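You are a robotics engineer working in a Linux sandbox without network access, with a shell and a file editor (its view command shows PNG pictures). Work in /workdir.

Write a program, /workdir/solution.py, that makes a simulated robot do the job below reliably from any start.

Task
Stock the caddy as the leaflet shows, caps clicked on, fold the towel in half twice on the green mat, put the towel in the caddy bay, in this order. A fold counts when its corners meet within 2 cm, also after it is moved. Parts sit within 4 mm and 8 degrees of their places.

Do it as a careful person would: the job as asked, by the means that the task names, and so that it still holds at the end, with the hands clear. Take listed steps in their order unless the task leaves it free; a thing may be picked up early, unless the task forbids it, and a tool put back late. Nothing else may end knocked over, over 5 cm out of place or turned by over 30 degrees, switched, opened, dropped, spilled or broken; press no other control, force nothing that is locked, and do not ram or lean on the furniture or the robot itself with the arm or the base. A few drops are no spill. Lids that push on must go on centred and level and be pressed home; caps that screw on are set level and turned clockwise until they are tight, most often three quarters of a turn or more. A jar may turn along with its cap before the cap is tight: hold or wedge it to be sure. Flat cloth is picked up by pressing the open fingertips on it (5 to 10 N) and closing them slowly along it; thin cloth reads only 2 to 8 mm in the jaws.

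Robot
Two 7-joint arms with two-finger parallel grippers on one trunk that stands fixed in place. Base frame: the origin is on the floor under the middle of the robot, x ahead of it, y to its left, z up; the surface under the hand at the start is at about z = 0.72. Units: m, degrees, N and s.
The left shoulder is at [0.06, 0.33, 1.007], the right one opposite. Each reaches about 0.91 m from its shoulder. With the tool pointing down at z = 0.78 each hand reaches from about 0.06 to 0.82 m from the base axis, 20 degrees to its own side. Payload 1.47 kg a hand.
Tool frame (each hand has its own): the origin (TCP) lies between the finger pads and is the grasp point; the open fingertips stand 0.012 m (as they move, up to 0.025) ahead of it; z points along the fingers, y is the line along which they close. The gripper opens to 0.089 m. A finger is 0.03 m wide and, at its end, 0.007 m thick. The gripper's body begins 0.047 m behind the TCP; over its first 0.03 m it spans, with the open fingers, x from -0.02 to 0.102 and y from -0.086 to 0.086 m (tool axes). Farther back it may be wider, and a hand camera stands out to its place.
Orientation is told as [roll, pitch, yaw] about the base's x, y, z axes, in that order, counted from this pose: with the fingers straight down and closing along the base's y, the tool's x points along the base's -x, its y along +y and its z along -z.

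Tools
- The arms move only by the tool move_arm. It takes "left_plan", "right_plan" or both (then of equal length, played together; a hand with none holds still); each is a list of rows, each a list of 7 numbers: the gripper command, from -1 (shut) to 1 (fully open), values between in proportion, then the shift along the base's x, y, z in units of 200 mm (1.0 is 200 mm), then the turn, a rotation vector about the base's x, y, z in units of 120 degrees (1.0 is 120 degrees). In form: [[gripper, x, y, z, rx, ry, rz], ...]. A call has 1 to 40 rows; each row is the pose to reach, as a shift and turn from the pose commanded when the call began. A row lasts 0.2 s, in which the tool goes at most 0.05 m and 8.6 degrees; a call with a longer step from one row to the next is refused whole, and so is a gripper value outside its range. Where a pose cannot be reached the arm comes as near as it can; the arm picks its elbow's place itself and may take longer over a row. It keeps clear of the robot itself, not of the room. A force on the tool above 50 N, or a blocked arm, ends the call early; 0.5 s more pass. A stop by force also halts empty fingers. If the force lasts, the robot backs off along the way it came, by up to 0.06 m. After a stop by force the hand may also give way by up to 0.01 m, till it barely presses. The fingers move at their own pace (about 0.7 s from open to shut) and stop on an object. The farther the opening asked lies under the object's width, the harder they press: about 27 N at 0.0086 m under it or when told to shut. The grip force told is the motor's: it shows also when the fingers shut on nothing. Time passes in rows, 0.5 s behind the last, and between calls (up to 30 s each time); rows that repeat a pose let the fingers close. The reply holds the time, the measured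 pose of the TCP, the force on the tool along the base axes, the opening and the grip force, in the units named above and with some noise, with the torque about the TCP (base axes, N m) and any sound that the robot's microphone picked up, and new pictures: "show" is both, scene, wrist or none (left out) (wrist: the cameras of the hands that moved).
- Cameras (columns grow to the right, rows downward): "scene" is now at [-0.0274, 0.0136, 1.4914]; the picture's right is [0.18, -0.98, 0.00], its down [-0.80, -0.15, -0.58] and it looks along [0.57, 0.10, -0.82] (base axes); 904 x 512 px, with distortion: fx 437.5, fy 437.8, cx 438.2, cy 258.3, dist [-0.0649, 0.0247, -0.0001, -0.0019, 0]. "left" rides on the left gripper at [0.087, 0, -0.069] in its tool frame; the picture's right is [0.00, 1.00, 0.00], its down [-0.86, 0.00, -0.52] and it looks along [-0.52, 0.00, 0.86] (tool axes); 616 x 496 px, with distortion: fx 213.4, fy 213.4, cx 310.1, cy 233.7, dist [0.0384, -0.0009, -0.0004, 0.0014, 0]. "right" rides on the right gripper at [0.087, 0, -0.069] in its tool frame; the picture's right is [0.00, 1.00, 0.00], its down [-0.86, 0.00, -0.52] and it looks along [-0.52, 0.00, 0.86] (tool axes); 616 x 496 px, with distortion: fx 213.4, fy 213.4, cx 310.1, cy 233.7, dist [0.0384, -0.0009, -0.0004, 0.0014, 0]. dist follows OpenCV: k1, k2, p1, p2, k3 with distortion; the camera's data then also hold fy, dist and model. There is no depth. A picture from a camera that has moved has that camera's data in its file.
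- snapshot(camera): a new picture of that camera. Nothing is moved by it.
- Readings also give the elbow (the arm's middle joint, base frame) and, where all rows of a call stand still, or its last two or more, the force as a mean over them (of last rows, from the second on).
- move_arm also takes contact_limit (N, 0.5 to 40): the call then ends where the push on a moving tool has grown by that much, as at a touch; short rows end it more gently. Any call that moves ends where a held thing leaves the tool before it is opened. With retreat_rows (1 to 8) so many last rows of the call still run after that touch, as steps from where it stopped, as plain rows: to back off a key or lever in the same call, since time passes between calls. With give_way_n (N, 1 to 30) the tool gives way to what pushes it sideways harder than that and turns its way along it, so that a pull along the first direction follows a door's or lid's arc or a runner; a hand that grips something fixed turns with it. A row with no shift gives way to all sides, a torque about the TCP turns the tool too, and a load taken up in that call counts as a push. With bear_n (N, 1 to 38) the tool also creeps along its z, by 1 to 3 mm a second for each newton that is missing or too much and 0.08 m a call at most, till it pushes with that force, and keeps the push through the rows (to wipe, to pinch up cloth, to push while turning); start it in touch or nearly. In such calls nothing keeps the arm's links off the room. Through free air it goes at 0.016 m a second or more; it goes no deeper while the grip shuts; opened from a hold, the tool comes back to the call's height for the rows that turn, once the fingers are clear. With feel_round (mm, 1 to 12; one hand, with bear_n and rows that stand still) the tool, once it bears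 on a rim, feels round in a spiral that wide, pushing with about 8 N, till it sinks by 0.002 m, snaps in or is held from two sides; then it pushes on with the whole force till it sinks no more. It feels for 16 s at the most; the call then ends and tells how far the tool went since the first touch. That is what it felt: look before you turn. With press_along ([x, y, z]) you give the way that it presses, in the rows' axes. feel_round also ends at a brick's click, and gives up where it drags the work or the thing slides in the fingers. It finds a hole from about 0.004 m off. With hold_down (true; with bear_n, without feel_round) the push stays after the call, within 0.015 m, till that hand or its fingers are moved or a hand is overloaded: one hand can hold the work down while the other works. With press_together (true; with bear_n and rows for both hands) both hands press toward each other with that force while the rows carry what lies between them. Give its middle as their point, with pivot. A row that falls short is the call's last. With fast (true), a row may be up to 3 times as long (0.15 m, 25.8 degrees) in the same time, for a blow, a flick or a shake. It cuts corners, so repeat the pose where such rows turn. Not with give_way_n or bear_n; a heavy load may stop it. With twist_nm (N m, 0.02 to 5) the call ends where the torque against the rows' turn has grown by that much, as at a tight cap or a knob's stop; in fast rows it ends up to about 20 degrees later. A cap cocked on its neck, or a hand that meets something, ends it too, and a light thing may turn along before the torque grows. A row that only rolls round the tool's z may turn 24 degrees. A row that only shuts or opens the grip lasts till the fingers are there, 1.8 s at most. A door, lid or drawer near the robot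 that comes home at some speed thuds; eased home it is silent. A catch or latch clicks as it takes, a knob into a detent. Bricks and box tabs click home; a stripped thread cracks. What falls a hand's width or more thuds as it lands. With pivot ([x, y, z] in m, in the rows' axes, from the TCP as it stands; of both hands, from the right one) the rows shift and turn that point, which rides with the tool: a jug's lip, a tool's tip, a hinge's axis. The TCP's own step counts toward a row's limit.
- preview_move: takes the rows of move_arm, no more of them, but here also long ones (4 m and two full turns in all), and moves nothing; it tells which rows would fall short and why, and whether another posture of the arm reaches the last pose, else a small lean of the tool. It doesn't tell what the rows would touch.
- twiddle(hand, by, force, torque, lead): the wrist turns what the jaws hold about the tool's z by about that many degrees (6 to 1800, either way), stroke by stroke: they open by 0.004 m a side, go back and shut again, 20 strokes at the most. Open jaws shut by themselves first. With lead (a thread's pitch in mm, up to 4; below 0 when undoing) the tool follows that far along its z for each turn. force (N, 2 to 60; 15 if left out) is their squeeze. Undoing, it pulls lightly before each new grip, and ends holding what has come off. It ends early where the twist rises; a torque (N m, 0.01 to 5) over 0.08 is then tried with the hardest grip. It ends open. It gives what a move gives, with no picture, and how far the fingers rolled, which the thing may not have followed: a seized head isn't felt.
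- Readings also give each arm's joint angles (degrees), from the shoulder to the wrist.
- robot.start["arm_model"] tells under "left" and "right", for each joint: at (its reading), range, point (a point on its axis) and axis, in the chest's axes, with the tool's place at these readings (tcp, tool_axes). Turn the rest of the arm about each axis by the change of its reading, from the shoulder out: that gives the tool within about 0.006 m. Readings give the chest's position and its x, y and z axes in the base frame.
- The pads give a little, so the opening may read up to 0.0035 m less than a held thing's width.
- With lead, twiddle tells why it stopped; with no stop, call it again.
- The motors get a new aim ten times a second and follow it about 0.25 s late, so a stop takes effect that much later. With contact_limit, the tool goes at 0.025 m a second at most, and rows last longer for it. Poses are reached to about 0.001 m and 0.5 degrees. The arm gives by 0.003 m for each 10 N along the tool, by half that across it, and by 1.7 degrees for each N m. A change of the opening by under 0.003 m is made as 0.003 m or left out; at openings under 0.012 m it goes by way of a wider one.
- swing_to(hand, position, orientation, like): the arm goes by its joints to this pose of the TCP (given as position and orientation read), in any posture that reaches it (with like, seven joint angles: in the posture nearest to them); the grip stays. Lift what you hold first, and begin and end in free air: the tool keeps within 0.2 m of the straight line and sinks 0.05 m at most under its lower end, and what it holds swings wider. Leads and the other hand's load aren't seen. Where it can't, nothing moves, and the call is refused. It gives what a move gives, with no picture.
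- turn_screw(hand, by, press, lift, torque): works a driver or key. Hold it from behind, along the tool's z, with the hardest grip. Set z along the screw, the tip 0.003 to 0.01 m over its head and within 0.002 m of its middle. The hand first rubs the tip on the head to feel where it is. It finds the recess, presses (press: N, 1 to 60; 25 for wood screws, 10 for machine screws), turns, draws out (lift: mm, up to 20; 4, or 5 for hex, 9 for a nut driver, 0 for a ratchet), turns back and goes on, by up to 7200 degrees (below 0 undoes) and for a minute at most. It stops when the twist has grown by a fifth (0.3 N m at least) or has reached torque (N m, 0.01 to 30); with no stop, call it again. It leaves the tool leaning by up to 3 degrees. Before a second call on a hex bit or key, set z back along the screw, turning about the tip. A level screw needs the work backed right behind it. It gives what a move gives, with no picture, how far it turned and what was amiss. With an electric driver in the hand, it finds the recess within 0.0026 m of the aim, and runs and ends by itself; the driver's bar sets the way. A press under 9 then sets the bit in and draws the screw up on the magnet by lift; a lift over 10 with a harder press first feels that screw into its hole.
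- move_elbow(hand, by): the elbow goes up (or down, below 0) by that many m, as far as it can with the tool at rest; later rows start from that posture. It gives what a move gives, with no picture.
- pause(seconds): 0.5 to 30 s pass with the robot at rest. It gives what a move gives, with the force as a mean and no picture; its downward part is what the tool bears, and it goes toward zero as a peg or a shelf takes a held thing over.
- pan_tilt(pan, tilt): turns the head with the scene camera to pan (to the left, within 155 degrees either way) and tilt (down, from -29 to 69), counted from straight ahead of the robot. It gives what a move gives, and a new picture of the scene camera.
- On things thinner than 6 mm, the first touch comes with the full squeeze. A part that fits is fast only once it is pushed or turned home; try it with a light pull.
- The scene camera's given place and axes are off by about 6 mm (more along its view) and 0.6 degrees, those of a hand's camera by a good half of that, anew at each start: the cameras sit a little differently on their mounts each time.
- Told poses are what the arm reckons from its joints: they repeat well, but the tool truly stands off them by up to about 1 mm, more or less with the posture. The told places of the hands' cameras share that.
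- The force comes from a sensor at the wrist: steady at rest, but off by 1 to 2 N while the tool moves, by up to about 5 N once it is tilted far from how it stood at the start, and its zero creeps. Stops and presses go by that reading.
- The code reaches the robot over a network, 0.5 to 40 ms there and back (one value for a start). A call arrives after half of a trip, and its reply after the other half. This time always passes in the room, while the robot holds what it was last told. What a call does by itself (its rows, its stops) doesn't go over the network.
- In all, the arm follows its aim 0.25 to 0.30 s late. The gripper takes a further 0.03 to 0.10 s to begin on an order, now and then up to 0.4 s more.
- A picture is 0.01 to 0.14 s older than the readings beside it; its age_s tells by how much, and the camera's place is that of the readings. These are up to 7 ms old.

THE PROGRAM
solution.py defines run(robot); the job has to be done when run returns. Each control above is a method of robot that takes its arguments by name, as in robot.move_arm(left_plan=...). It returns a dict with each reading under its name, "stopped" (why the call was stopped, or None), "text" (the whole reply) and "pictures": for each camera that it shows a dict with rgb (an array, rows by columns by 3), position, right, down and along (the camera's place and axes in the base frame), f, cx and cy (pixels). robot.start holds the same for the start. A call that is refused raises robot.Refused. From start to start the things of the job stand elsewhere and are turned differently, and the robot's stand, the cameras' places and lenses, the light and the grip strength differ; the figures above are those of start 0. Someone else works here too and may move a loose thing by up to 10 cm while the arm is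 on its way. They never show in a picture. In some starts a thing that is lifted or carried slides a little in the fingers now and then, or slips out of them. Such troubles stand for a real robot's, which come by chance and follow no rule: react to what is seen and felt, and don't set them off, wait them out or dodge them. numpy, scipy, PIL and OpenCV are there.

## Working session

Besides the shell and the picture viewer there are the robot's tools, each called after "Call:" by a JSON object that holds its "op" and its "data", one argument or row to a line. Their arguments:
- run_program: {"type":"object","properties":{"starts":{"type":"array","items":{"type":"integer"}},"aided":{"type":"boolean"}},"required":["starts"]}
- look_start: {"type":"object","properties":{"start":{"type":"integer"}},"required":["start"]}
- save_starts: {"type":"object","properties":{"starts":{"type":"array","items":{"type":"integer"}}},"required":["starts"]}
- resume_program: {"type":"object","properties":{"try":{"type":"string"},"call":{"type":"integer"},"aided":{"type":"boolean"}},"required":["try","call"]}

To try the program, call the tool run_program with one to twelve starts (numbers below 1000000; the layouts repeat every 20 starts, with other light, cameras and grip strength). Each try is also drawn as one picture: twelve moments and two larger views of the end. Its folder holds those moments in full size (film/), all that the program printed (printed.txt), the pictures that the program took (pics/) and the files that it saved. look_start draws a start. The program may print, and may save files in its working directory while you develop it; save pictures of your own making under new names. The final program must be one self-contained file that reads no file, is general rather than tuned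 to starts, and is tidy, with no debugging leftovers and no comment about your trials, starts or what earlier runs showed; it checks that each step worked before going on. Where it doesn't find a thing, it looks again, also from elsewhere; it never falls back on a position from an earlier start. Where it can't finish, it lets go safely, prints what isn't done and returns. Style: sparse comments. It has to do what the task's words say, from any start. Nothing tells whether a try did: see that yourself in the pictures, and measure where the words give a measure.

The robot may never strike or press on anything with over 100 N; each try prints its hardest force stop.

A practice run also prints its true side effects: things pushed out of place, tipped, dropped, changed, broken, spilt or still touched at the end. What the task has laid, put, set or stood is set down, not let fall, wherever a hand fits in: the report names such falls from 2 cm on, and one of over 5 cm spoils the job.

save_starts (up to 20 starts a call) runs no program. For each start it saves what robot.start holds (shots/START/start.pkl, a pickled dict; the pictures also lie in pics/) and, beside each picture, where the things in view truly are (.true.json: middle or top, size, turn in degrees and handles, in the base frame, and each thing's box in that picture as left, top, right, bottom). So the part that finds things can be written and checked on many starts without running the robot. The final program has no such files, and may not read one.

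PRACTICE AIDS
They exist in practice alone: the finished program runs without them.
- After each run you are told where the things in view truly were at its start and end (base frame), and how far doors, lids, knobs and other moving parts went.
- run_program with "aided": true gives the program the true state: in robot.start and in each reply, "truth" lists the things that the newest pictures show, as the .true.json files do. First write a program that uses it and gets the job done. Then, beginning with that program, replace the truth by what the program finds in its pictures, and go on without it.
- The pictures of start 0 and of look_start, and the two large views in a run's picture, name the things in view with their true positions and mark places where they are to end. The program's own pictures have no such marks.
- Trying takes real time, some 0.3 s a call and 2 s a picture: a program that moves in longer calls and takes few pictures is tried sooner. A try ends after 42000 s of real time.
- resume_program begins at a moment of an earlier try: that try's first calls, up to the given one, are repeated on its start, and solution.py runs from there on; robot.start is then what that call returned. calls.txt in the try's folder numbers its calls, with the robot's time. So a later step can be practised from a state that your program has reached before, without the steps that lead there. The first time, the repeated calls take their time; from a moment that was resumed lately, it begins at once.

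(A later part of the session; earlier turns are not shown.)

```bash
cd /workdir && wc -l src/*.py dev/e44.py && cat dev/e44.py
```

```text
    67 src/00_head.py
   185 src/10_motion.py
   140 src/20_caddy.py
   305 src/30_parts.py
    95 src/35_grips.py
   170 src/40_mat.py
    71 src/50_cloth.py
   448 src/60_towel.py
   433 src/70_stock.py
   113 dev/e44.py
  2027 total

EVENTS = []
def rec(tag, **values):
    c = own()
    EVENTS.append(dict(tag=tag, t=TRUE.get('now'), c=c, towel=TRUE.get('towel'), shot=len(SHOTS) - 1, **values))
    pickle.dump(EVENTS, open('events.pkl', 'wb'))
def mark(T, tag, cam='right', **values):
    a = T.arms
    for one in (HANDS if cam == 'both' else [cam]): a.look(one)
    rec(tag, o=[a.opening(h) for h in HANDS], tips=[T.hands.tip(h) for h in HANDS], **values)
    c = own(); D = 1000 * np.linalg.norm(c[:, None] - c[None], axis=2)
    log('  ', tag, a.reply['time_s'], np.sort(D[np.triu_indices(4, 1)]).round().astype(int).tolist(), 'z', (1000 * (c[:, 2] - MAT)).round().astype(int).tolist(), [a.opening(h) for h in HANDS])
def spread(xy=False):
    c = own()[:, :2 if xy else 3]
    return np.sort(1000 * np.linalg.norm(c[:, None] - c[None], axis=2)[np.triu_indices(4, 1)])
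def close_ups(T, quad, tag):
    line = quad.axis
    T.go({h: [over(c - s * 0.02 * toward(line) - CAMERA * toward(line + nose), 0.05, line + nose, 0)]
          for (h, s), c, (nose, _) in zip(SIDES.items(), quad.corners[[3, 2]], FACING)}, gap=0.03)
    mark(T, tag, 'both', quad=quad.corners, top=T.top, low=T.low)
def align(T, quad):
    T.enter({h: over(c + s * 0.07 * toward(quad.axis), 0, quad.axis + nose, 0) for (h, s), c, (nose, _) in zip(SIDES.items(), quad.corners[[3, 2]], FACING)})
    for k in range(4):
        close_ups(T, quad, 'strip')
        c = own()[:, :2]; top, low = c[T.top], c[T.low]
        log('   ALIGN', ((low - top) @ turn2(quad.axis - 90) * 1000).round().astype(int).tolist())
        if np.linalg.norm(top - low, axis=1).max() < 0.008 or k == 3: break
        T.slide_top(top, low)
    line = quad.axis
    T.press({h: resting(p - s * 0.017 * toward(line) - 0.017 * toward(line - 90), 0, line + nose, pitch)
             for (h, s), p, (nose, pitch) in zip(SIDES.items(), top, FACING)}, 10)
    close_ups(T, quad, 'strip patted')
def groom(T, quad):
    for k in range(3):
        (K,) = T.sight({'left': (quad.corners[3], quad.axis - 45, quad.axis - 45)})
        mark(T, 'packet', 'left', K=K, top=T.top, low=T.low, quad=quad.corners)
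        c = own()[:, :2]; four = c[T.low[1]]; rest = c[[T.low[0], *T.top]]; d = rest.mean(0) - four; line = quad.axis - 90
        log('   GROOM', ((c[[T.top[0], T.top[1], T.low[1]]] - c[T.low[0]]) @ turn2(quad.axis) * 1000).round().astype(int).tolist())
        if k == 2 or np.linalg.norm(d) < 0.008 or d @ toward(quad.axis) < 0: return K
        middle = four - 0.035 * toward(quad.axis) - 0.085 * toward(line)
        st = pair(middle, 0.003, line, 0.12, IN_LINE)
        T.go({'left': [(st['left'][0] + 0.05 * UP, *st['left'][1:])]})
        T.enter(pair(middle, 0, line, 0.22, IN_LINE))
        T.press(st, 5, {h: 1.2 * d for h in HANDS})
        T.withdraw(['right'])
T0 = {}
def advance(self):
    outline = self.outline()
    strip, flat = outline.quad(CREASE, 0.004 * min(self.folds, 2)), outline.quad(SPREAD, 0)
    log('STEP', self.arms.reply['time_s'], 'folds', self.folds)
    STATES.append(dict(t=self.arms.reply['time_s'], mat=[*self.mat.xy, self.mat.yaw, *(2 * self.mat.half)], caddy=[*self.caddy.xy, self.caddy.yaw],
                       fix={k: v.tolist() for k, v in self.arms.fix.items()}, folds=self.folds))
    pickle.dump(STATES, open('states.pkl', 'wb'))
    folded(self.folds); rec('step', folds=self.folds, strip=strip.corners, flat=flat.corners)
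    spent = self.arms.reply['time_s'] - T0.setdefault('t', self.arms.reply['time_s'])
    if spent > 470: raise Failed('time')
    self.half, self.short, self.force = 0.1775, 0.052, (5.5, 9)[coin()]
    if self.folds == 2 and strip.fits((0.12, 0.19), (0.15, 0.22), .06, .04):
        K = groom(self, strip)
        guess, outward = self.carry(strip, K)
        self.withdraw(['right'])
        (K,) = self.sight({'left': (guess, outward, outward - 180)})
        mark(self, 'bay', 'left', K=K, top=self.top, low=self.low, outward=outward)
        return True
    if self.folds == 1 and strip.fits((0.25, 0.33), (0.14, 0.215), .05, .04):
        align(self, strip); self.withdraw(); self.folds = 1.5
        return False
    if self.folds == 1.5 and strip.fits((0.25, 0.33), (0.14, 0.215), .05, .04):
        self.fold_twice(strip)
        self.folds = 2
        return False
    folds, self.folds = self.folds, 0
    if flat.fits((0.305, 0.38), (0.25, 0.315), 0.05, 0.04) and flat.sides[3] > 0.27:
        c = own()[:, :2]; self.top, self.low = ([int(np.linalg.norm(c - p, axis=1).argmin()) for p in side] for side in (flat.front, flat.back))
        self.fold_once(flat)
        self.folds = 1
        return False
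    if spent > 200: raise Failed('time')
    if folds: self.pluck(outline, [CREASE - 225])
    else: self.scoop('left', self.loose_tip(outline))
    self.opposite_corners()
    self.short_edge()
    self.lay_out()
    return False
Towel.advance = advance
ROUNDS = 30

_place = Stocker.place
def _placed(self, name):
    if name in ('lid', 'blue cap') and coin(3) == 0: self.follow_caddy()
    return _place(self, name)
Stocker.place = _placed

def run(robot):
    a = Arms(robot); H = Hands(a)
    H.park('left')
    S = Stocker(a, H)
    try:
        S.stock()
    except Failed as e:
        print('FAILED', e); log('FAILED', e)
    except Exception:
        log(traceback.format_exc()); print('CRASH in stock')
    log('STOCKED', a.reply['time_s'])
    a.move('right', at(a.aim['right'][0], 1.0), gap=FULL)
    H.park('right')
    try:
        if a.reply['time_s'] < 600: Towel(a, H, S.caddy, list(S.bodies.values())).stow()
    except Failed as e:
        log('FAILED', e)
    except Exception:
        log(traceback.format_exc()); print('CRASH in towel')
    a.look('scene'); log('END', a.reply['time_s']); folded(2)
```

```bash
cd /workdir && cat src/60_towel.py
```

```text
# ---------------------------------------------------------------- the towel

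LONG, SHORT = 0.36, 0.3
HOLDS = 0.0012
HIGH = 0.98
PITCH = 25
HEM = 0.045
CAMERA = 0.087
# Compass directions that suit the arms' reach: of the towel drawn out, its diagonal, its length when spread, the first crease.
TRAIL, DIAGONAL, SPREAD, CREASE = 42, 105, -15, 120
# How two hands stand on a line from the right to the left one: each nose's turn from that line, and the pitch.
FACING = ((-180, PITCH), (0, PITCH))
HANGING = ((-180, 0), (0, 0))
AHEAD = ((-135, PITCH), (-45, PITCH))
IN_LINE = ((0, 0), (0, 45))
UPRIGHT = ((-135, 0), (-45, 0))
IN_BAY = ((0, -26), (0, 10))
DOWN = [0, 0, -1]


def over(point, height, nose, pitch, roll=0):
    """The stance that has the fingers' lowest corners at a height over the mat."""
    return at(point, MAT + height + FINGER * abs(toward(pitch)[1])), nose, pitch, roll


def resting(point, height, nose, pitch):
    """The stance that has the lowest edge of the shut fingers over a point."""
    return over(point + np.sign(pitch) * FINGER * toward(pitch)[0] * toward(nose), height, nose, pitch)


def pair(middle, height, line, span, form, roll=0):
    return {hand: over(middle + side * toward(line) * span / 2, height, line + turn, pitch, roll)
            for (hand, side), (turn, pitch) in zip(SIDES.items(), form)}


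class Towel:
    def __init__(self, arms, hands, caddy, bodies):
        self.arms, self.hands, self.caddy, self.bodies = arms, hands, caddy, bodies
        self.mat, self.holding, self.folds = None, set(), 0

    def go(self, ways, **options):
        arms, hands = self.arms, self.hands
        hands.go(ways, **options)
        if any(arms.opening(hand) < HOLDS for hand in self.holding):
            raise Missed('the towel slipped out')
        if 'contact_limit' not in options and any(np.linalg.norm(hands.tip(h) - way[-1][0]) > 0.015 for h, way in ways.items()):
            raise Missed('a hand did not get there')

    def both(self, stances, **options):
        self.go({hand: [stance[hand] for stance in stances] for hand in HANDS}, **options)

    def enter(self, stances):
        for hand, (tip, nose, pitch, _) in stances.items():
            if hand in self.hands.parked and not self.hands.enter(hand, at(tip, HIGH), nose, pitch):
                raise Missed('a hand did not get there')

    def has_room(self, hand, stance, gap):
        pos, rot = self.hands.pose(hand, *stance)
        joints = self.arms.chain[hand].posture(pos, rot)
        points = pos + 0.01 * UP + np.vstack(hand_points(gap)) @ tool_axes(rot).T
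        return joints is not None and abs(joints[6]) < 150 and room_for(points, self.bodies, self.caddy) > 0.01

    def held(self):
        """The middle, direction and length of the line between the fingertips."""
        left, right = (self.hands.tip(hand)[:2] for hand in HANDS)
        return (left + right) / 2, heading(left - right), np.linalg.norm(left - right)

    def withdraw(self, which=HANDS):
        hands = self.hands
        busy = [hand for hand in which if hand not in hands.parked]
        if busy:
            hands.go({hand: [(at(hands.tip(hand), max(HIGH, hands.tip(hand)[2])),)] for hand in busy})
        for hand in busy[::-1] * 2:
            hands.park(hand)

    def survey(self):
        """Find the mat, and learn from its edges how the cameras are mounted."""
        arms, hands = self.arms, self.hands
        for turn in (0, 20, -20):
            if turn:
                arms.robot.pan_tilt(pan=10 + turn, tilt=55)
            views = {'scene': [arms.look('scene')]}
            rough = spot_mat(views['scene'][0])
            if rough:
                break
        else:
            raise Failed('the mat was not found')
        for hand, side in SIDES.items():
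            stances = [(at(rough.world(uv), z), side * nose, 0) for uv, z, nose in (
                ((-0.13, 0.1 * side - 0.04), HIGH, -50), ((-0.1, -0.06), 0.92, 30), ((-0.06, 0.05 * side - 0.02), HIGH, 100))]
            if hands.enter(hand, *stances[0]):
                views[hand] = [arms.look(hand)]
                for stance in stances[1:]:
                    hands.go({hand: [stance]})
                    views[hand].append(arms.look(hand))
            self.withdraw()
        self.mat, fixes = fit_mat(views, rough)
        arms.fix.update(fixes)
        log('mat', self.mat.xy.round(4), round(self.mat.yaw, 2), (self.mat.half * 2).round(4), {k: v.round(4).tolist() for k, v in fixes.items()})

    def outline(self):
        return towel_in(self.arms.look('scene'), self.mat.world([0, -0.2]), (0.3, 0.44), 0.002)

    def unmoved(self, outline):
        """Make sure that no mat shows where the towel was."""
        view = self.arms.look('scene')
        shift = 0.008 * np.array([toward(angle) for angle in range(0, 360, 90)])
        bare = (view.sample(green_map(view), lifted(outline.points[::7, None] + shift, MAT)) > 0.5).all(1)
        if bare.mean() > 0.01:
            raise Missed('the towel was moved')

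    def sight(self, corners, window=0.03):
        """Look straight down on corners, {hand: (point, outward direction, nose)}; returns where they are."""
        stances = {hand: over(point - CAMERA * toward(nose), 0.05, nose, 0) for hand, (point, _, nose) in corners.items()}
        self.enter(stances)
        self.go({hand: [stance] for hand, stance in stances.items()}, gap=0.03)
        seen = [towel_in(self.arms.look(hand), point, 0.07, 0.001).corner(outward, window) for hand, (point, outward, _) in corners.items()]
        for (hand, (point, *_)), corner in zip(corners.items(), seen):
            rec('sight', hand=hand, guess=point, seen=corner)
        if any(np.linalg.norm(corner - point) > 0.04 for corner, (point, *_) in zip(seen, corners.values())):
            raise Missed('the towel is not where it was')
        return seen

    def press(self, stances, force, shifts=None, gaps=(0, 0)):
        """Press the fingertips on the cloth; they may then be shifted along it, or opened from one gap to another."""
        hands = self.hands
        self.enter(stances)
        self.go({hand: [(tip + 0.04 * UP, *bearing)] for hand, (tip, *bearing) in stances.items()}, gap=gaps[0])
        self.go({hand: [(tip + 0.006 * UP,)] for hand, (tip, *_) in stances.items()}, step=0.02)
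        shares = np.r_[np.zeros(8), np.linspace(0, 1, 9), 1] if shifts or gaps[1] else np.zeros(10)
        self.arms.play({hand: [(self.arms.aim[hand][0] + at(shifts[hand], 0) * share if shifts else self.arms.aim[hand][0],
                                self.arms.aim[hand][1], np.interp(share, (0, 1), gaps)) for share in shares] for hand in stances},
                       bear_n=force, press_along=DOWN)
        log('   press', self.arms.reply['time_s'], {h: (round(1000 * (hands.tip(h)[2] - stances[h][0][2]), 1), self.arms.force(h).tolist()) for h in stances})
        hands.go({hand: [(hands.tip(hand) + (0.035 + 0.001 * force) * UP,)] for hand in stances}, step=0.02)

    def pinch(self, stances, gap, anchor=np.zeros(2), force=5.5):
        """Pinch up the cloth under the stances; with an anchor direction, the finger on that side stands still."""
        arms = self.arms
        press = {'bear_n': force, 'press_along': DOWN}
        self.go({hand: [stance] for hand, stance in stances.items()}, gap=gap, step=0.02)
        arms.play({hand: [(*arms.aim[hand], gap)] * 5 for hand in stances}, **press)
        rec('bear', f={h: arms.force(h) for h in stances}, m={h: arms.reply[h + '_moment'] for h in stances}, pose={h: arms.pose(h) for h in stances}, force=force)
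        arms.play({hand: [(arms.aim[hand][0] + at(anchor * (gap - rest) / 2, 0), arms.aim[hand][1], rest)
                          for rest in np.linspace(gap, 0.015, 10)[1:]] for hand in stances}, **press)
        arms.play({hand: [(arms.aim[hand][0] + 0.005 * UP, arms.aim[hand][1], rest) for rest in (0.015, 0.015, 0)]
                   for hand in stances})
        self.hands.go({hand: [(self.hands.tip(hand) + 0.02 * UP,)] for hand in stances}, step=0.015)
        self.holding |= {hand for hand in stances if arms.opening(hand) >= HOLDS}
        log('   pinch', arms.reply['time_s'], {h: arms.opening(h) for h in stances})
        return self.holding >= set(stances)

    def let_go(self, which, gap=0.04):
        """Open, and draw the fingers back along the pinched ridge."""
        hands = self.hands
        self.holding -= set(which)
        self.arms.play({hand: [(*self.arms.aim[hand], gap)] for hand in which})
        hands.go({hand: [(hands.tip(hand) + at(-back * toward(hands.bearing[hand][0]), up),)
                         for back, up in ((0.015, 0.012), (0.03, 0.07))] for hand in which}, step=0.02)

    def put_down(self):
        """Lay on the mat whatever the hands still hold."""
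        hands = self.hands
        self.holding = {hand for hand in self.holding if self.arms.opening(hand) >= HOLDS}
        self.withdraw([hand for hand in HANDS if hand not in self.holding])
        if self.holding:
            tips = {hand: hands.tip(hand) for hand in self.holding}
            middle = np.mean(list(tips.values()), 0)
            shift = self.mat.world(np.clip(self.mat.local(middle[:2]), -0.13, 0.13)) - middle[:2]
            if np.linalg.norm(shift) > 0.03:
                hands.go({hand: [(at(tip, 1.05),), (at(tip[:2] + shift, 1.05),)] for hand, tip in tips.items()})
            for z, options in ((min(middle[2], MAT + 0.08), {}), (MAT + 0.025, {'contact_limit': 6})):
                hands.go({hand: [(at(hands.tip(hand), z),)] for hand in tips}, **options)
            self.let_go(list(tips))

    # Spreading

    def stance_at(self, hand, tip, height, inset=0.02, skew=0):
        point, inward = tip
        outward = heading(point - self.arms.chain[hand].shoulder[:2])
        nose = outward + np.clip(wrap(inward + skew - outward), -135, 135)
        return over(point + inset * toward(inward + skew / 3) + FINGER * toward(nose), height, nose, PITCH)

    def scoop(self, hand, tip, skew=0):
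        """Pinch a tip of the towel, (point, direction of the cloth), after a close look."""
        point, *bearing = self.stance_at(hand, tip, 0)
        self.enter({hand: (point + [0, 0.1 * SIDES[hand], 0], *bearing)})
        self.go({hand: [self.stance_at(hand, tip, 0.12, 0, skew)]}, gap=0.06)
        for inset in (0.02, 0.025, 0.03):
            self.go({hand: [self.stance_at(hand, tip, 0.05, 0, skew)]}, gap=0.06)
            seen = towel_in(self.arms.look(hand), tip[0], 0.045, 0.001).tip(tip[1] + skew)
            log('  scoop', hand, seen[0].round(3), round(seen[1]), 'from', tip[0].round(3), round(tip[1]), nearest(seen[0]))
            if np.linalg.norm(seen[0] - tip[0]) > 0.04:
                raise Missed('the towel is not where it was')
            self.go({hand: [self.stance_at(hand, seen, 0.04, inset, skew)]})
            if self.pinch({hand: self.stance_at(hand, seen, 0.004, inset, skew)}, 0.06):
                return
        raise Missed('the fingers caught no cloth')

    def loose_tip(self, outline):
        """The sharpest tip of the towel that the left hand has room to take."""
        tips = (outline.tip(inward) for inward in range(-120, 121, 15))
        tips = sorted(tips, key=lambda tip: abs(outline.angle(tip[0]) - 80) + 0.2 * abs(wrap(tip[1])))
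        return next((tip for tip in tips if self.has_room('left', self.stance_at('left', tip, 0.005), 0.06)), tips[0])

    def pluck(self, outline, inwards):
        """Pinch up the top layer with the left hand, a little inside the sharpest tip where it has room."""
        tips = sorted((outline.tip(inward) for inward in inwards), key=lambda tip: abs(outline.angle(tip[0]) - 80))
        spots = [(outline.near(point + 0.07 * toward(inward), 0.025), inward) for point, inward in tips]
        stances = (over(patch.mean(0), 0.008, inward + turn, pitch) for patch, inward in spots if len(patch)
                   for pitch in (PITCH, 0) for turn in (0, 30, -30, 60, -60, 90, -90, 180))
        for tip, *bearing in itertools.islice((stance for stance in stances if self.has_room('left', stance, 0.06)), 3):
            self.enter({'left': (tip, *bearing)})
            self.go({'left': [(at(self.hands.tip('left'), HIGH),), (at(tip, HIGH), *bearing), (tip + 0.04 * UP,)]}, gap=0.06)
            rec('pluck', tip=tip, bearing=bearing)
            if self.pinch({'left': (tip, *bearing)}, 0.06):
                return
        raise Missed('the fingers caught no cloth')

    def trail(self):
        """Let the towel hang from the left hand, and draw it out on the mat; returns the tip that hung lowest."""
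        hands = self.hands
        start, way = self.mat.world([-0.225, -0.2]), toward(TRAIL)
        tip, nose = hands.tip('left'), hands.bearing['left'][0]
        round_caddy = [over((start[0], tip[1]), 0.42, nose, 0)] * bool(tip[1] < start[1] - 0.03)
        self.go({'left': [(at(tip, HIGH), nose, 0), *round_caddy, over(start, 0.47, -120, 0)]})
        self.go({'left': [over(start + s * way, height, -120, 0) for s, height in ((0.04, 0.42), (0.4, 0.17), (0.53, 0.025))]}, step=0.03)
        return towel_in(self.arms.look('scene'), start + 0.2 * way, 0.25, 0.002).tip(TRAIL)

    def stretch(self, middle, height, line, most, form, limit):
        """Draw the hands apart until the cloth between them is taut; returns the span that leaves it just slack."""
        self.both([pair(middle, height, line, most, form)], step=0.005, contact_limit=limit)
        log('   span', round(self.held()[2], 3), [self.arms.opening(h) for h in HANDS])
        return self.held()[2] - 0.002 * limit

    def opposite_corners(self):
        """Take two opposite corners: the tip that hangs lowest is a corner, and from that one the opposite corner."""
        for turn in range(4):
            tip = self.trail()
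            log('  tail', round(np.linalg.norm(tip[0] - self.hands.tip('left')[:2]), 3), round(tip[1]), nearest(tip[0]))
            if turn and np.linalg.norm(tip[0] - self.hands.tip('left')[:2]) > 0.38:
                return self.scoop('right', tip, np.clip(TRAIL - 7 - tip[1], 0, 25))
            self.let_go(['left'])
            self.go({'left': [(at(self.hands.tip('left'), MAT + 0.16),)]})
            self.scoop('left', tip)
        raise Missed('no corner of the towel came free')

    def short_edge(self):
        """Lay the towel down folded along its diagonal, and move one hand to the free corner that lies on top."""
        end, way = self.mat.world([0.04, 0.04]), toward(DIAGONAL - 90)
        middle, line, span = self.held()
        span = min(span, 0.38)
        self.both([pair(middle, 0.17, line, span, HANGING), pair(end - 0.26 * way, 0.28, DIAGONAL, span, HANGING)])
        span = self.stretch(end - 0.26 * way, 0.28, DIAGONAL, 0.46, HANGING, 3)
        self.both([pair(end - s * way, height, DIAGONAL, span, HANGING) for s, height in
                   ((0.28, 0.24), (0.24, 0.2), (0.14, 0.15), (0.06, 0.09), (0, 0.018))], step=0.03)
        view = self.arms.look('scene')
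        outline = towel_in(view, end - 0.17 * way, 0.13, 0.002)
        tips = {hand: outline.tip(DIAGONAL - 90 + 25 * side) for hand, side in SIDES.items()}
        middle = (tips['left'][0] + tips['right'][0]) / 2 + 0.05 * way
        seams = {hand: seam(view, middle, heading(self.hands.tip(hand)[:2] - tips[hand][0])) for hand in HANDS}
        tip = tips['right' if seams['right'] > 0.9 * seams['left'] else 'left']
        hand = max(HANDS, key=lambda hand: np.linalg.norm(self.hands.tip(hand)[:2] - tip[0]))
        log('  seams', {h: round(1000 * float(v)) for h, v in seams.items()}, hand, [nearest(t[0]) for t in tips.values()])
        self.let_go([hand])
        self.scoop(hand, tip, -30 * SIDES[hand])

    def lay_out(self):
        """Let the towel hang from the ends of a short edge, and lay it out toward the robot."""
        end, way = self.mat.world([-0.165, 0.045]), toward(SPREAD)
        middle, line, span = self.held()
        span = min(span, 0.24)
        self.both([pair(middle + 0.06 * way, 0.17, line, span, AHEAD), pair(end + 0.31 * way, 0.38, SPREAD + 90, span, AHEAD)], step=0.03)
        span = self.stretch(end + 0.31 * way, 0.38, SPREAD + 90, 0.35, AHEAD, 1.5)
        self.both([pair(end + s * way, height, SPREAD + 90, span, AHEAD) for s, height in
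                   ((0.34, 0.34), (0.32, 0.295), (0.24, 0.235), (0.14, 0.155), (0.04, 0.06), (0, 0.01))], step=0.03)
        self.let_go(HANDS, 0.03)
        mark(self, 'laid out', 'both')
        for inset, gaps in ((0.045, (0.03, 0.07)), (0.008, (0.02, 0.06)), (-0.012, (0, 0))):
            self.press(pair(end + inset * 0.707 * way, 0, SPREAD + 90, span - inset * 1.414, UPRIGHT), 5 if gaps[1] else 8, gaps=gaps)
            mark(self, 'smoothed', 'both')

    # Folding

    def fold_once(self, quad):
        """Pinch the middles of the long edges, so that the halves hang together, and lay them down."""
        seen = self.sight({hand: (corner, quad.axis + 45 * side, quad.axis + 20 * side)
                           for (hand, side), corner in zip(SIDES.items(), quad.front)}, 0.06)
        line = heading(seen[0] - seen[1])
        ends = [corner + self.half * toward(line + 90) for corner in seen]
        self.both([pair(np.mean(ends, 0), 0.05, line, SHORT - 0.02, FACING)], gap=0.05)
        for end, (hand, side) in zip(ends, SIDES.items()):
            out, along = ((towel_in(self.arms.look(hand), end, 0.04, 0.001).points - end) @ turn2(line) * side).T
            end += side * toward(line) * min(out[np.abs(along - finger) < 0.004].max(initial=-0.04) for finger in (-0.028, 0.028))
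        rec('fold1', left=ends[0], right=ends[1], half=self.half, force=self.force)
        middle, span = np.mean(ends, 0), np.linalg.norm(ends[0] - ends[1]) - 0.02 - 2 * FINGER
        self.unmoved(quad.outline)
        self.both([pair(middle, 0.04, line, span, FACING)])
        if not self.pinch(pair(middle, 0.004, line, span, FACING), 0.05, force=self.force):
            raise Missed('the fingers caught no cloth')
        mark(self, 'pinched', 'both')
        way = toward(CREASE + 90)
        start = self.mat.world([-0.06, -0.005]) - 0.11 * way
        self.both([pair(middle, 0.115, line, span, FACING), pair(start - 0.015 * way, 0.2, CREASE, span, FACING)], step=0.03)
        span = self.stretch(start - 0.015 * way, 0.2, CREASE, SHORT, FACING, 1.5)
        self.both([pair(start + s * way, height, CREASE, span, FACING) for s, height in
                   ((0, 0.154), (0.03, 0.129), (0.165, 0.019), (0.175, 0.007))], step=0.02)
        self.let_go(HANDS, 0.022)

    def hem(self, edge, outline):
        """Gather the edge between two points with both hands, all layers together, leaving the rest as it lies."""
        line = heading(edge[0] - edge[1])
        way = toward(line + 90)
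        left, right = (end - side * toward(line) * (0.012 + FINGER * toward(pitch)[0])
                       for end, side, (_, pitch) in zip(edge, SIDES.values(), IN_LINE))
        middle, span = (left + right) / 2 + (HEM - 0.03) * way, np.linalg.norm(left - right)
        self.go({'left': [pair(middle, 0.05, line, span, IN_LINE)['left']]}, gap=0.06)
        self.enter(pair(middle, 0, line, span + 0.1, IN_LINE))
        self.both([pair(middle, 0.04, line, span, IN_LINE, 5)], gap=0.06)
        self.unmoved(outline)
        if not self.pinch(pair(middle, 0.004, line, span, IN_LINE, 5), 0.06, way):
            raise Missed('the fingers caught no cloth')

    def comb(self, middle, height, line, span, form, way):
        """Open, and stroke the gathered edge flat."""
        self.holding = set()
        self.arms.play({hand: [(*self.arms.aim[hand], 0.04)] for hand in HANDS})
        self.both([pair(middle + s * way, height + up, line, span, form) for s, up in ((0, 0.004), (0.08, 0))], step=0.01)
        self.both([pair(middle + 0.08 * way, height + 0.04, line, span, form)])

    def slide_top(self, corners, goals):
        """Slide the strip's top layer so that its two corners go to their goals, pulling rather than pushing it."""
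        line = heading(corners[0] - corners[1])
        turn, outward = turn2(heading(goals[0] - goals[1]) - line), toward(line - 90)
        spots = [corner - 0.03 * side * toward(line) - (0.035 if (goal - corner) @ outward > -0.005 else 0.11) * outward
                 for corner, goal, side in zip(corners, goals, SIDES.values())]
        self.press({hand: resting(spot, 0, line + nose, pitch) for hand, spot, (nose, pitch) in zip(HANDS, spots, FACING)}, 5,
                   {hand: goals.mean(0) + turn @ (spot - corners.mean(0)) - spot for hand, spot in zip(HANDS, spots)})

    def fold_twice(self, quad):
        """Lay one end of the strip over onto the other."""
        (goal,), (start,) = (self.sight({'left': (quad.corners[k], quad.axis + turn, quad.axis - 90)}) for k, turn in ((3, -45), (2, -135)))
        turned = heading(quad.corners[3] - quad.corners[0])
        self.hem([start, start + quad.corners[1] - quad.corners[2]], quad.outline)
        middle, line, span = self.held()
        way = toward(turned + 90)
        end = goal + (middle - start) @ toward(line) * toward(turned) - self.short * way
        radius = np.linalg.norm(end - middle) / 2
        mark(self, 'hem', short=self.short, line=line, turned=turned, goal=goal, start=start)
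        self.both([pair(middle + (end - middle) * (1 - toward(angle)[0]) / 2, 0.015 + 0.85 * radius * toward(angle)[1],
                        line + (turned - line) * angle / 180, span, IN_LINE) for angle in range(30, 180, 20)], step=0.02)
        mark(self, 'placed')
        self.comb(end, 0.015, turned, span, IN_LINE, way)
        mark(self, 'combed')
        self.press(pair(end + (self.short - 0.016) * way, 0.005, turned, span + 0.015, IN_LINE), 18)
        mark(self, 'patted')

    def gather(self, edge, insets, steps, depth, outside, rest):
        """Gather all layers of the packet's left edge between the fingers of both hands; the inner fingers stand still."""
        arms, hands = self.arms, self.hands
        line, gap = heading(edge[0] - edge[1]), depth + outside
        way = toward(line - 90)
        feet = {hand: end - side * toward(line) * (inset + FINGER * toward(pitch)[0]) + depth * way
                for (hand, side), end, inset, (_, pitch) in zip(SIDES.items(), edge, insets, IN_LINE)}

        def stance(hand, gap, height):
            index = HANDS.index(hand)
            return over(feet[hand] - gap / 2 * way, height, line, IN_LINE[index][1], -math.degrees(math.atan2(steps[index], gap + 0.007)))

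        self.go({'left': [(at(hands.tip('left'), MAT + 0.06),), stance('left', gap, 0.05)]}, gap=gap)
        self.enter({'right': over(feet['right'] - gap / 2 * way - 0.05 * toward(line), 0, line, IN_LINE[1][1])})
        self.go({hand: [stance(hand, gap, 0.04)] for hand in HANDS}, gap=gap)
        self.go({hand: [stance(hand, gap, 0.002)] for hand in HANDS}, step=0.02)
        press = {'bear_n': 8, 'press_along': DOWN}
        arms.play({hand: [(*arms.aim[hand], gap)] * 7 for hand in HANDS}, **press)
        gaps, rows = np.linspace(gap, rest, 12), {}
        for hand in HANDS:
            (pos, rot), poses = arms.aim[hand], [hands.pose(hand, *stance(hand, left, 0)) for left in (*gaps, rest)]
            rows[hand] = [(pos + pose[0] - poses[0][0], pose[1] * poses[0][1].inv() * rot, late) for pose, late in zip(poses[1:], gaps)]
        arms.play(rows, **press)
        arms.play({hand: [(arms.aim[hand][0] + 0.005 * UP, arms.aim[hand][1], left) for left in (rest, rest, 0)] for hand in HANDS})
        hands.go({hand: [(hands.tip(hand) + 0.02 * UP,)] for hand in HANDS}, step=0.015)
        self.holding = {hand for hand in HANDS if arms.opening(hand) >= HOLDS}
        mark(self, 'gathered', line=line)
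        if len(self.holding) < 2:
            raise Missed('the fingers caught no cloth')

    def carry(self, quad, corner):
        """Take the folded towel by the edge that its corners end, and lay it in the bay, the same side up."""
        self.gather(np.array([corner, corner + quad.corners[0] - quad.corners[3]]), (0.012, 0.035), (0.0035, 0.0055), 0.054, 0.016, 0.013)
        middle, line, span = self.held()
        across = (self.caddy.yaw + 90) % 180
        way, into = toward(across + 90), toward(line - 90)
        bay = self.caddy.world(BAY) + ((middle - corner) @ toward(line) + 0.086) * toward(across)
        self.both([pair(middle + s * into, height, line, span, IN_LINE) for s, height in ((0.03, 0.075), (0.06, 0.125), (0.07, 0.19))]
                  + [pair(bay - 0.06 * way + s * toward(across), height, across, span, IN_BAY) for s, height in ((0.12, 0.19), (0, 0.16))], step=0.03)
        mark(self, 'hang', 'scene')
        self.both([pair(bay + s * way, height, across, span, IN_BAY) for s, height in
                   ((-0.075, 0.105), (-0.06, 0.088), (-0.02, 0.055), (0.015, 0.022), (0.022, 0.008))], step=0.015)
        mark(self, 'laid')
        self.holding = set()
        self.arms.play({hand: [(*self.arms.aim[hand], 0.045)] for hand in HANDS})
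        self.both([pair(bay + s * way, height, across, span, IN_BAY) for s, height in ((0.026, 0.03), (0.03, 0.08))], step=0.015)
        mark(self, 'released')
        self.press(pair(bay + 0.04 * way, 0.012, across, span, IN_BAY), 8)
        self.both([pair(bay, 0.26, across, span + 0.04, IN_BAY)])
        return self.caddy.world(BAY) + 0.07 * way + 0.085 * toward(across), across + 45

    def advance(self):
        """Do what the towel needs next; True once it is in the bay."""
        outline = self.outline()
        strip, flat = outline.quad(CREASE, 0.004 * self.folds), outline.quad(SPREAD, 0)
        log('STEP', self.arms.reply['time_s'], 'folds', self.folds)
        folded(self.folds)
        if self.folds == 2 and strip.fits((0.135, 0.17), (0.16, 0.205)):
            self.carry(strip)
            return True
        if self.folds == 1 and strip.fits((0.265, 0.32), (0.16, 0.2)):
            self.fold_twice(strip)
            self.folds = 2
            return False
        self.folds = 0
        if flat.fits((0.305, 0.38), (0.25, 0.315), 0.05, 0.035) and flat.sides[3] > 0.28:
            self.fold_once(flat)
            self.folds = 1
            return False
        self.opposite_corners(outline)
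        self.short_edge()
        self.lay_out()
        return False

    def stow(self):
        self.survey()
        for _ in range(ROUNDS):
            try:
                if self.advance():
                    return self.withdraw()
            except (Missed, self.arms.robot.Refused) as reason:
                print(f'Looking again: {reason}.')
                log('MISSED', self.arms.reply['time_s'], reason)
                self.put_down()
            self.withdraw()
        raise Failed('the towel could not be folded and laid in the bay')


ROUNDS = 9
```

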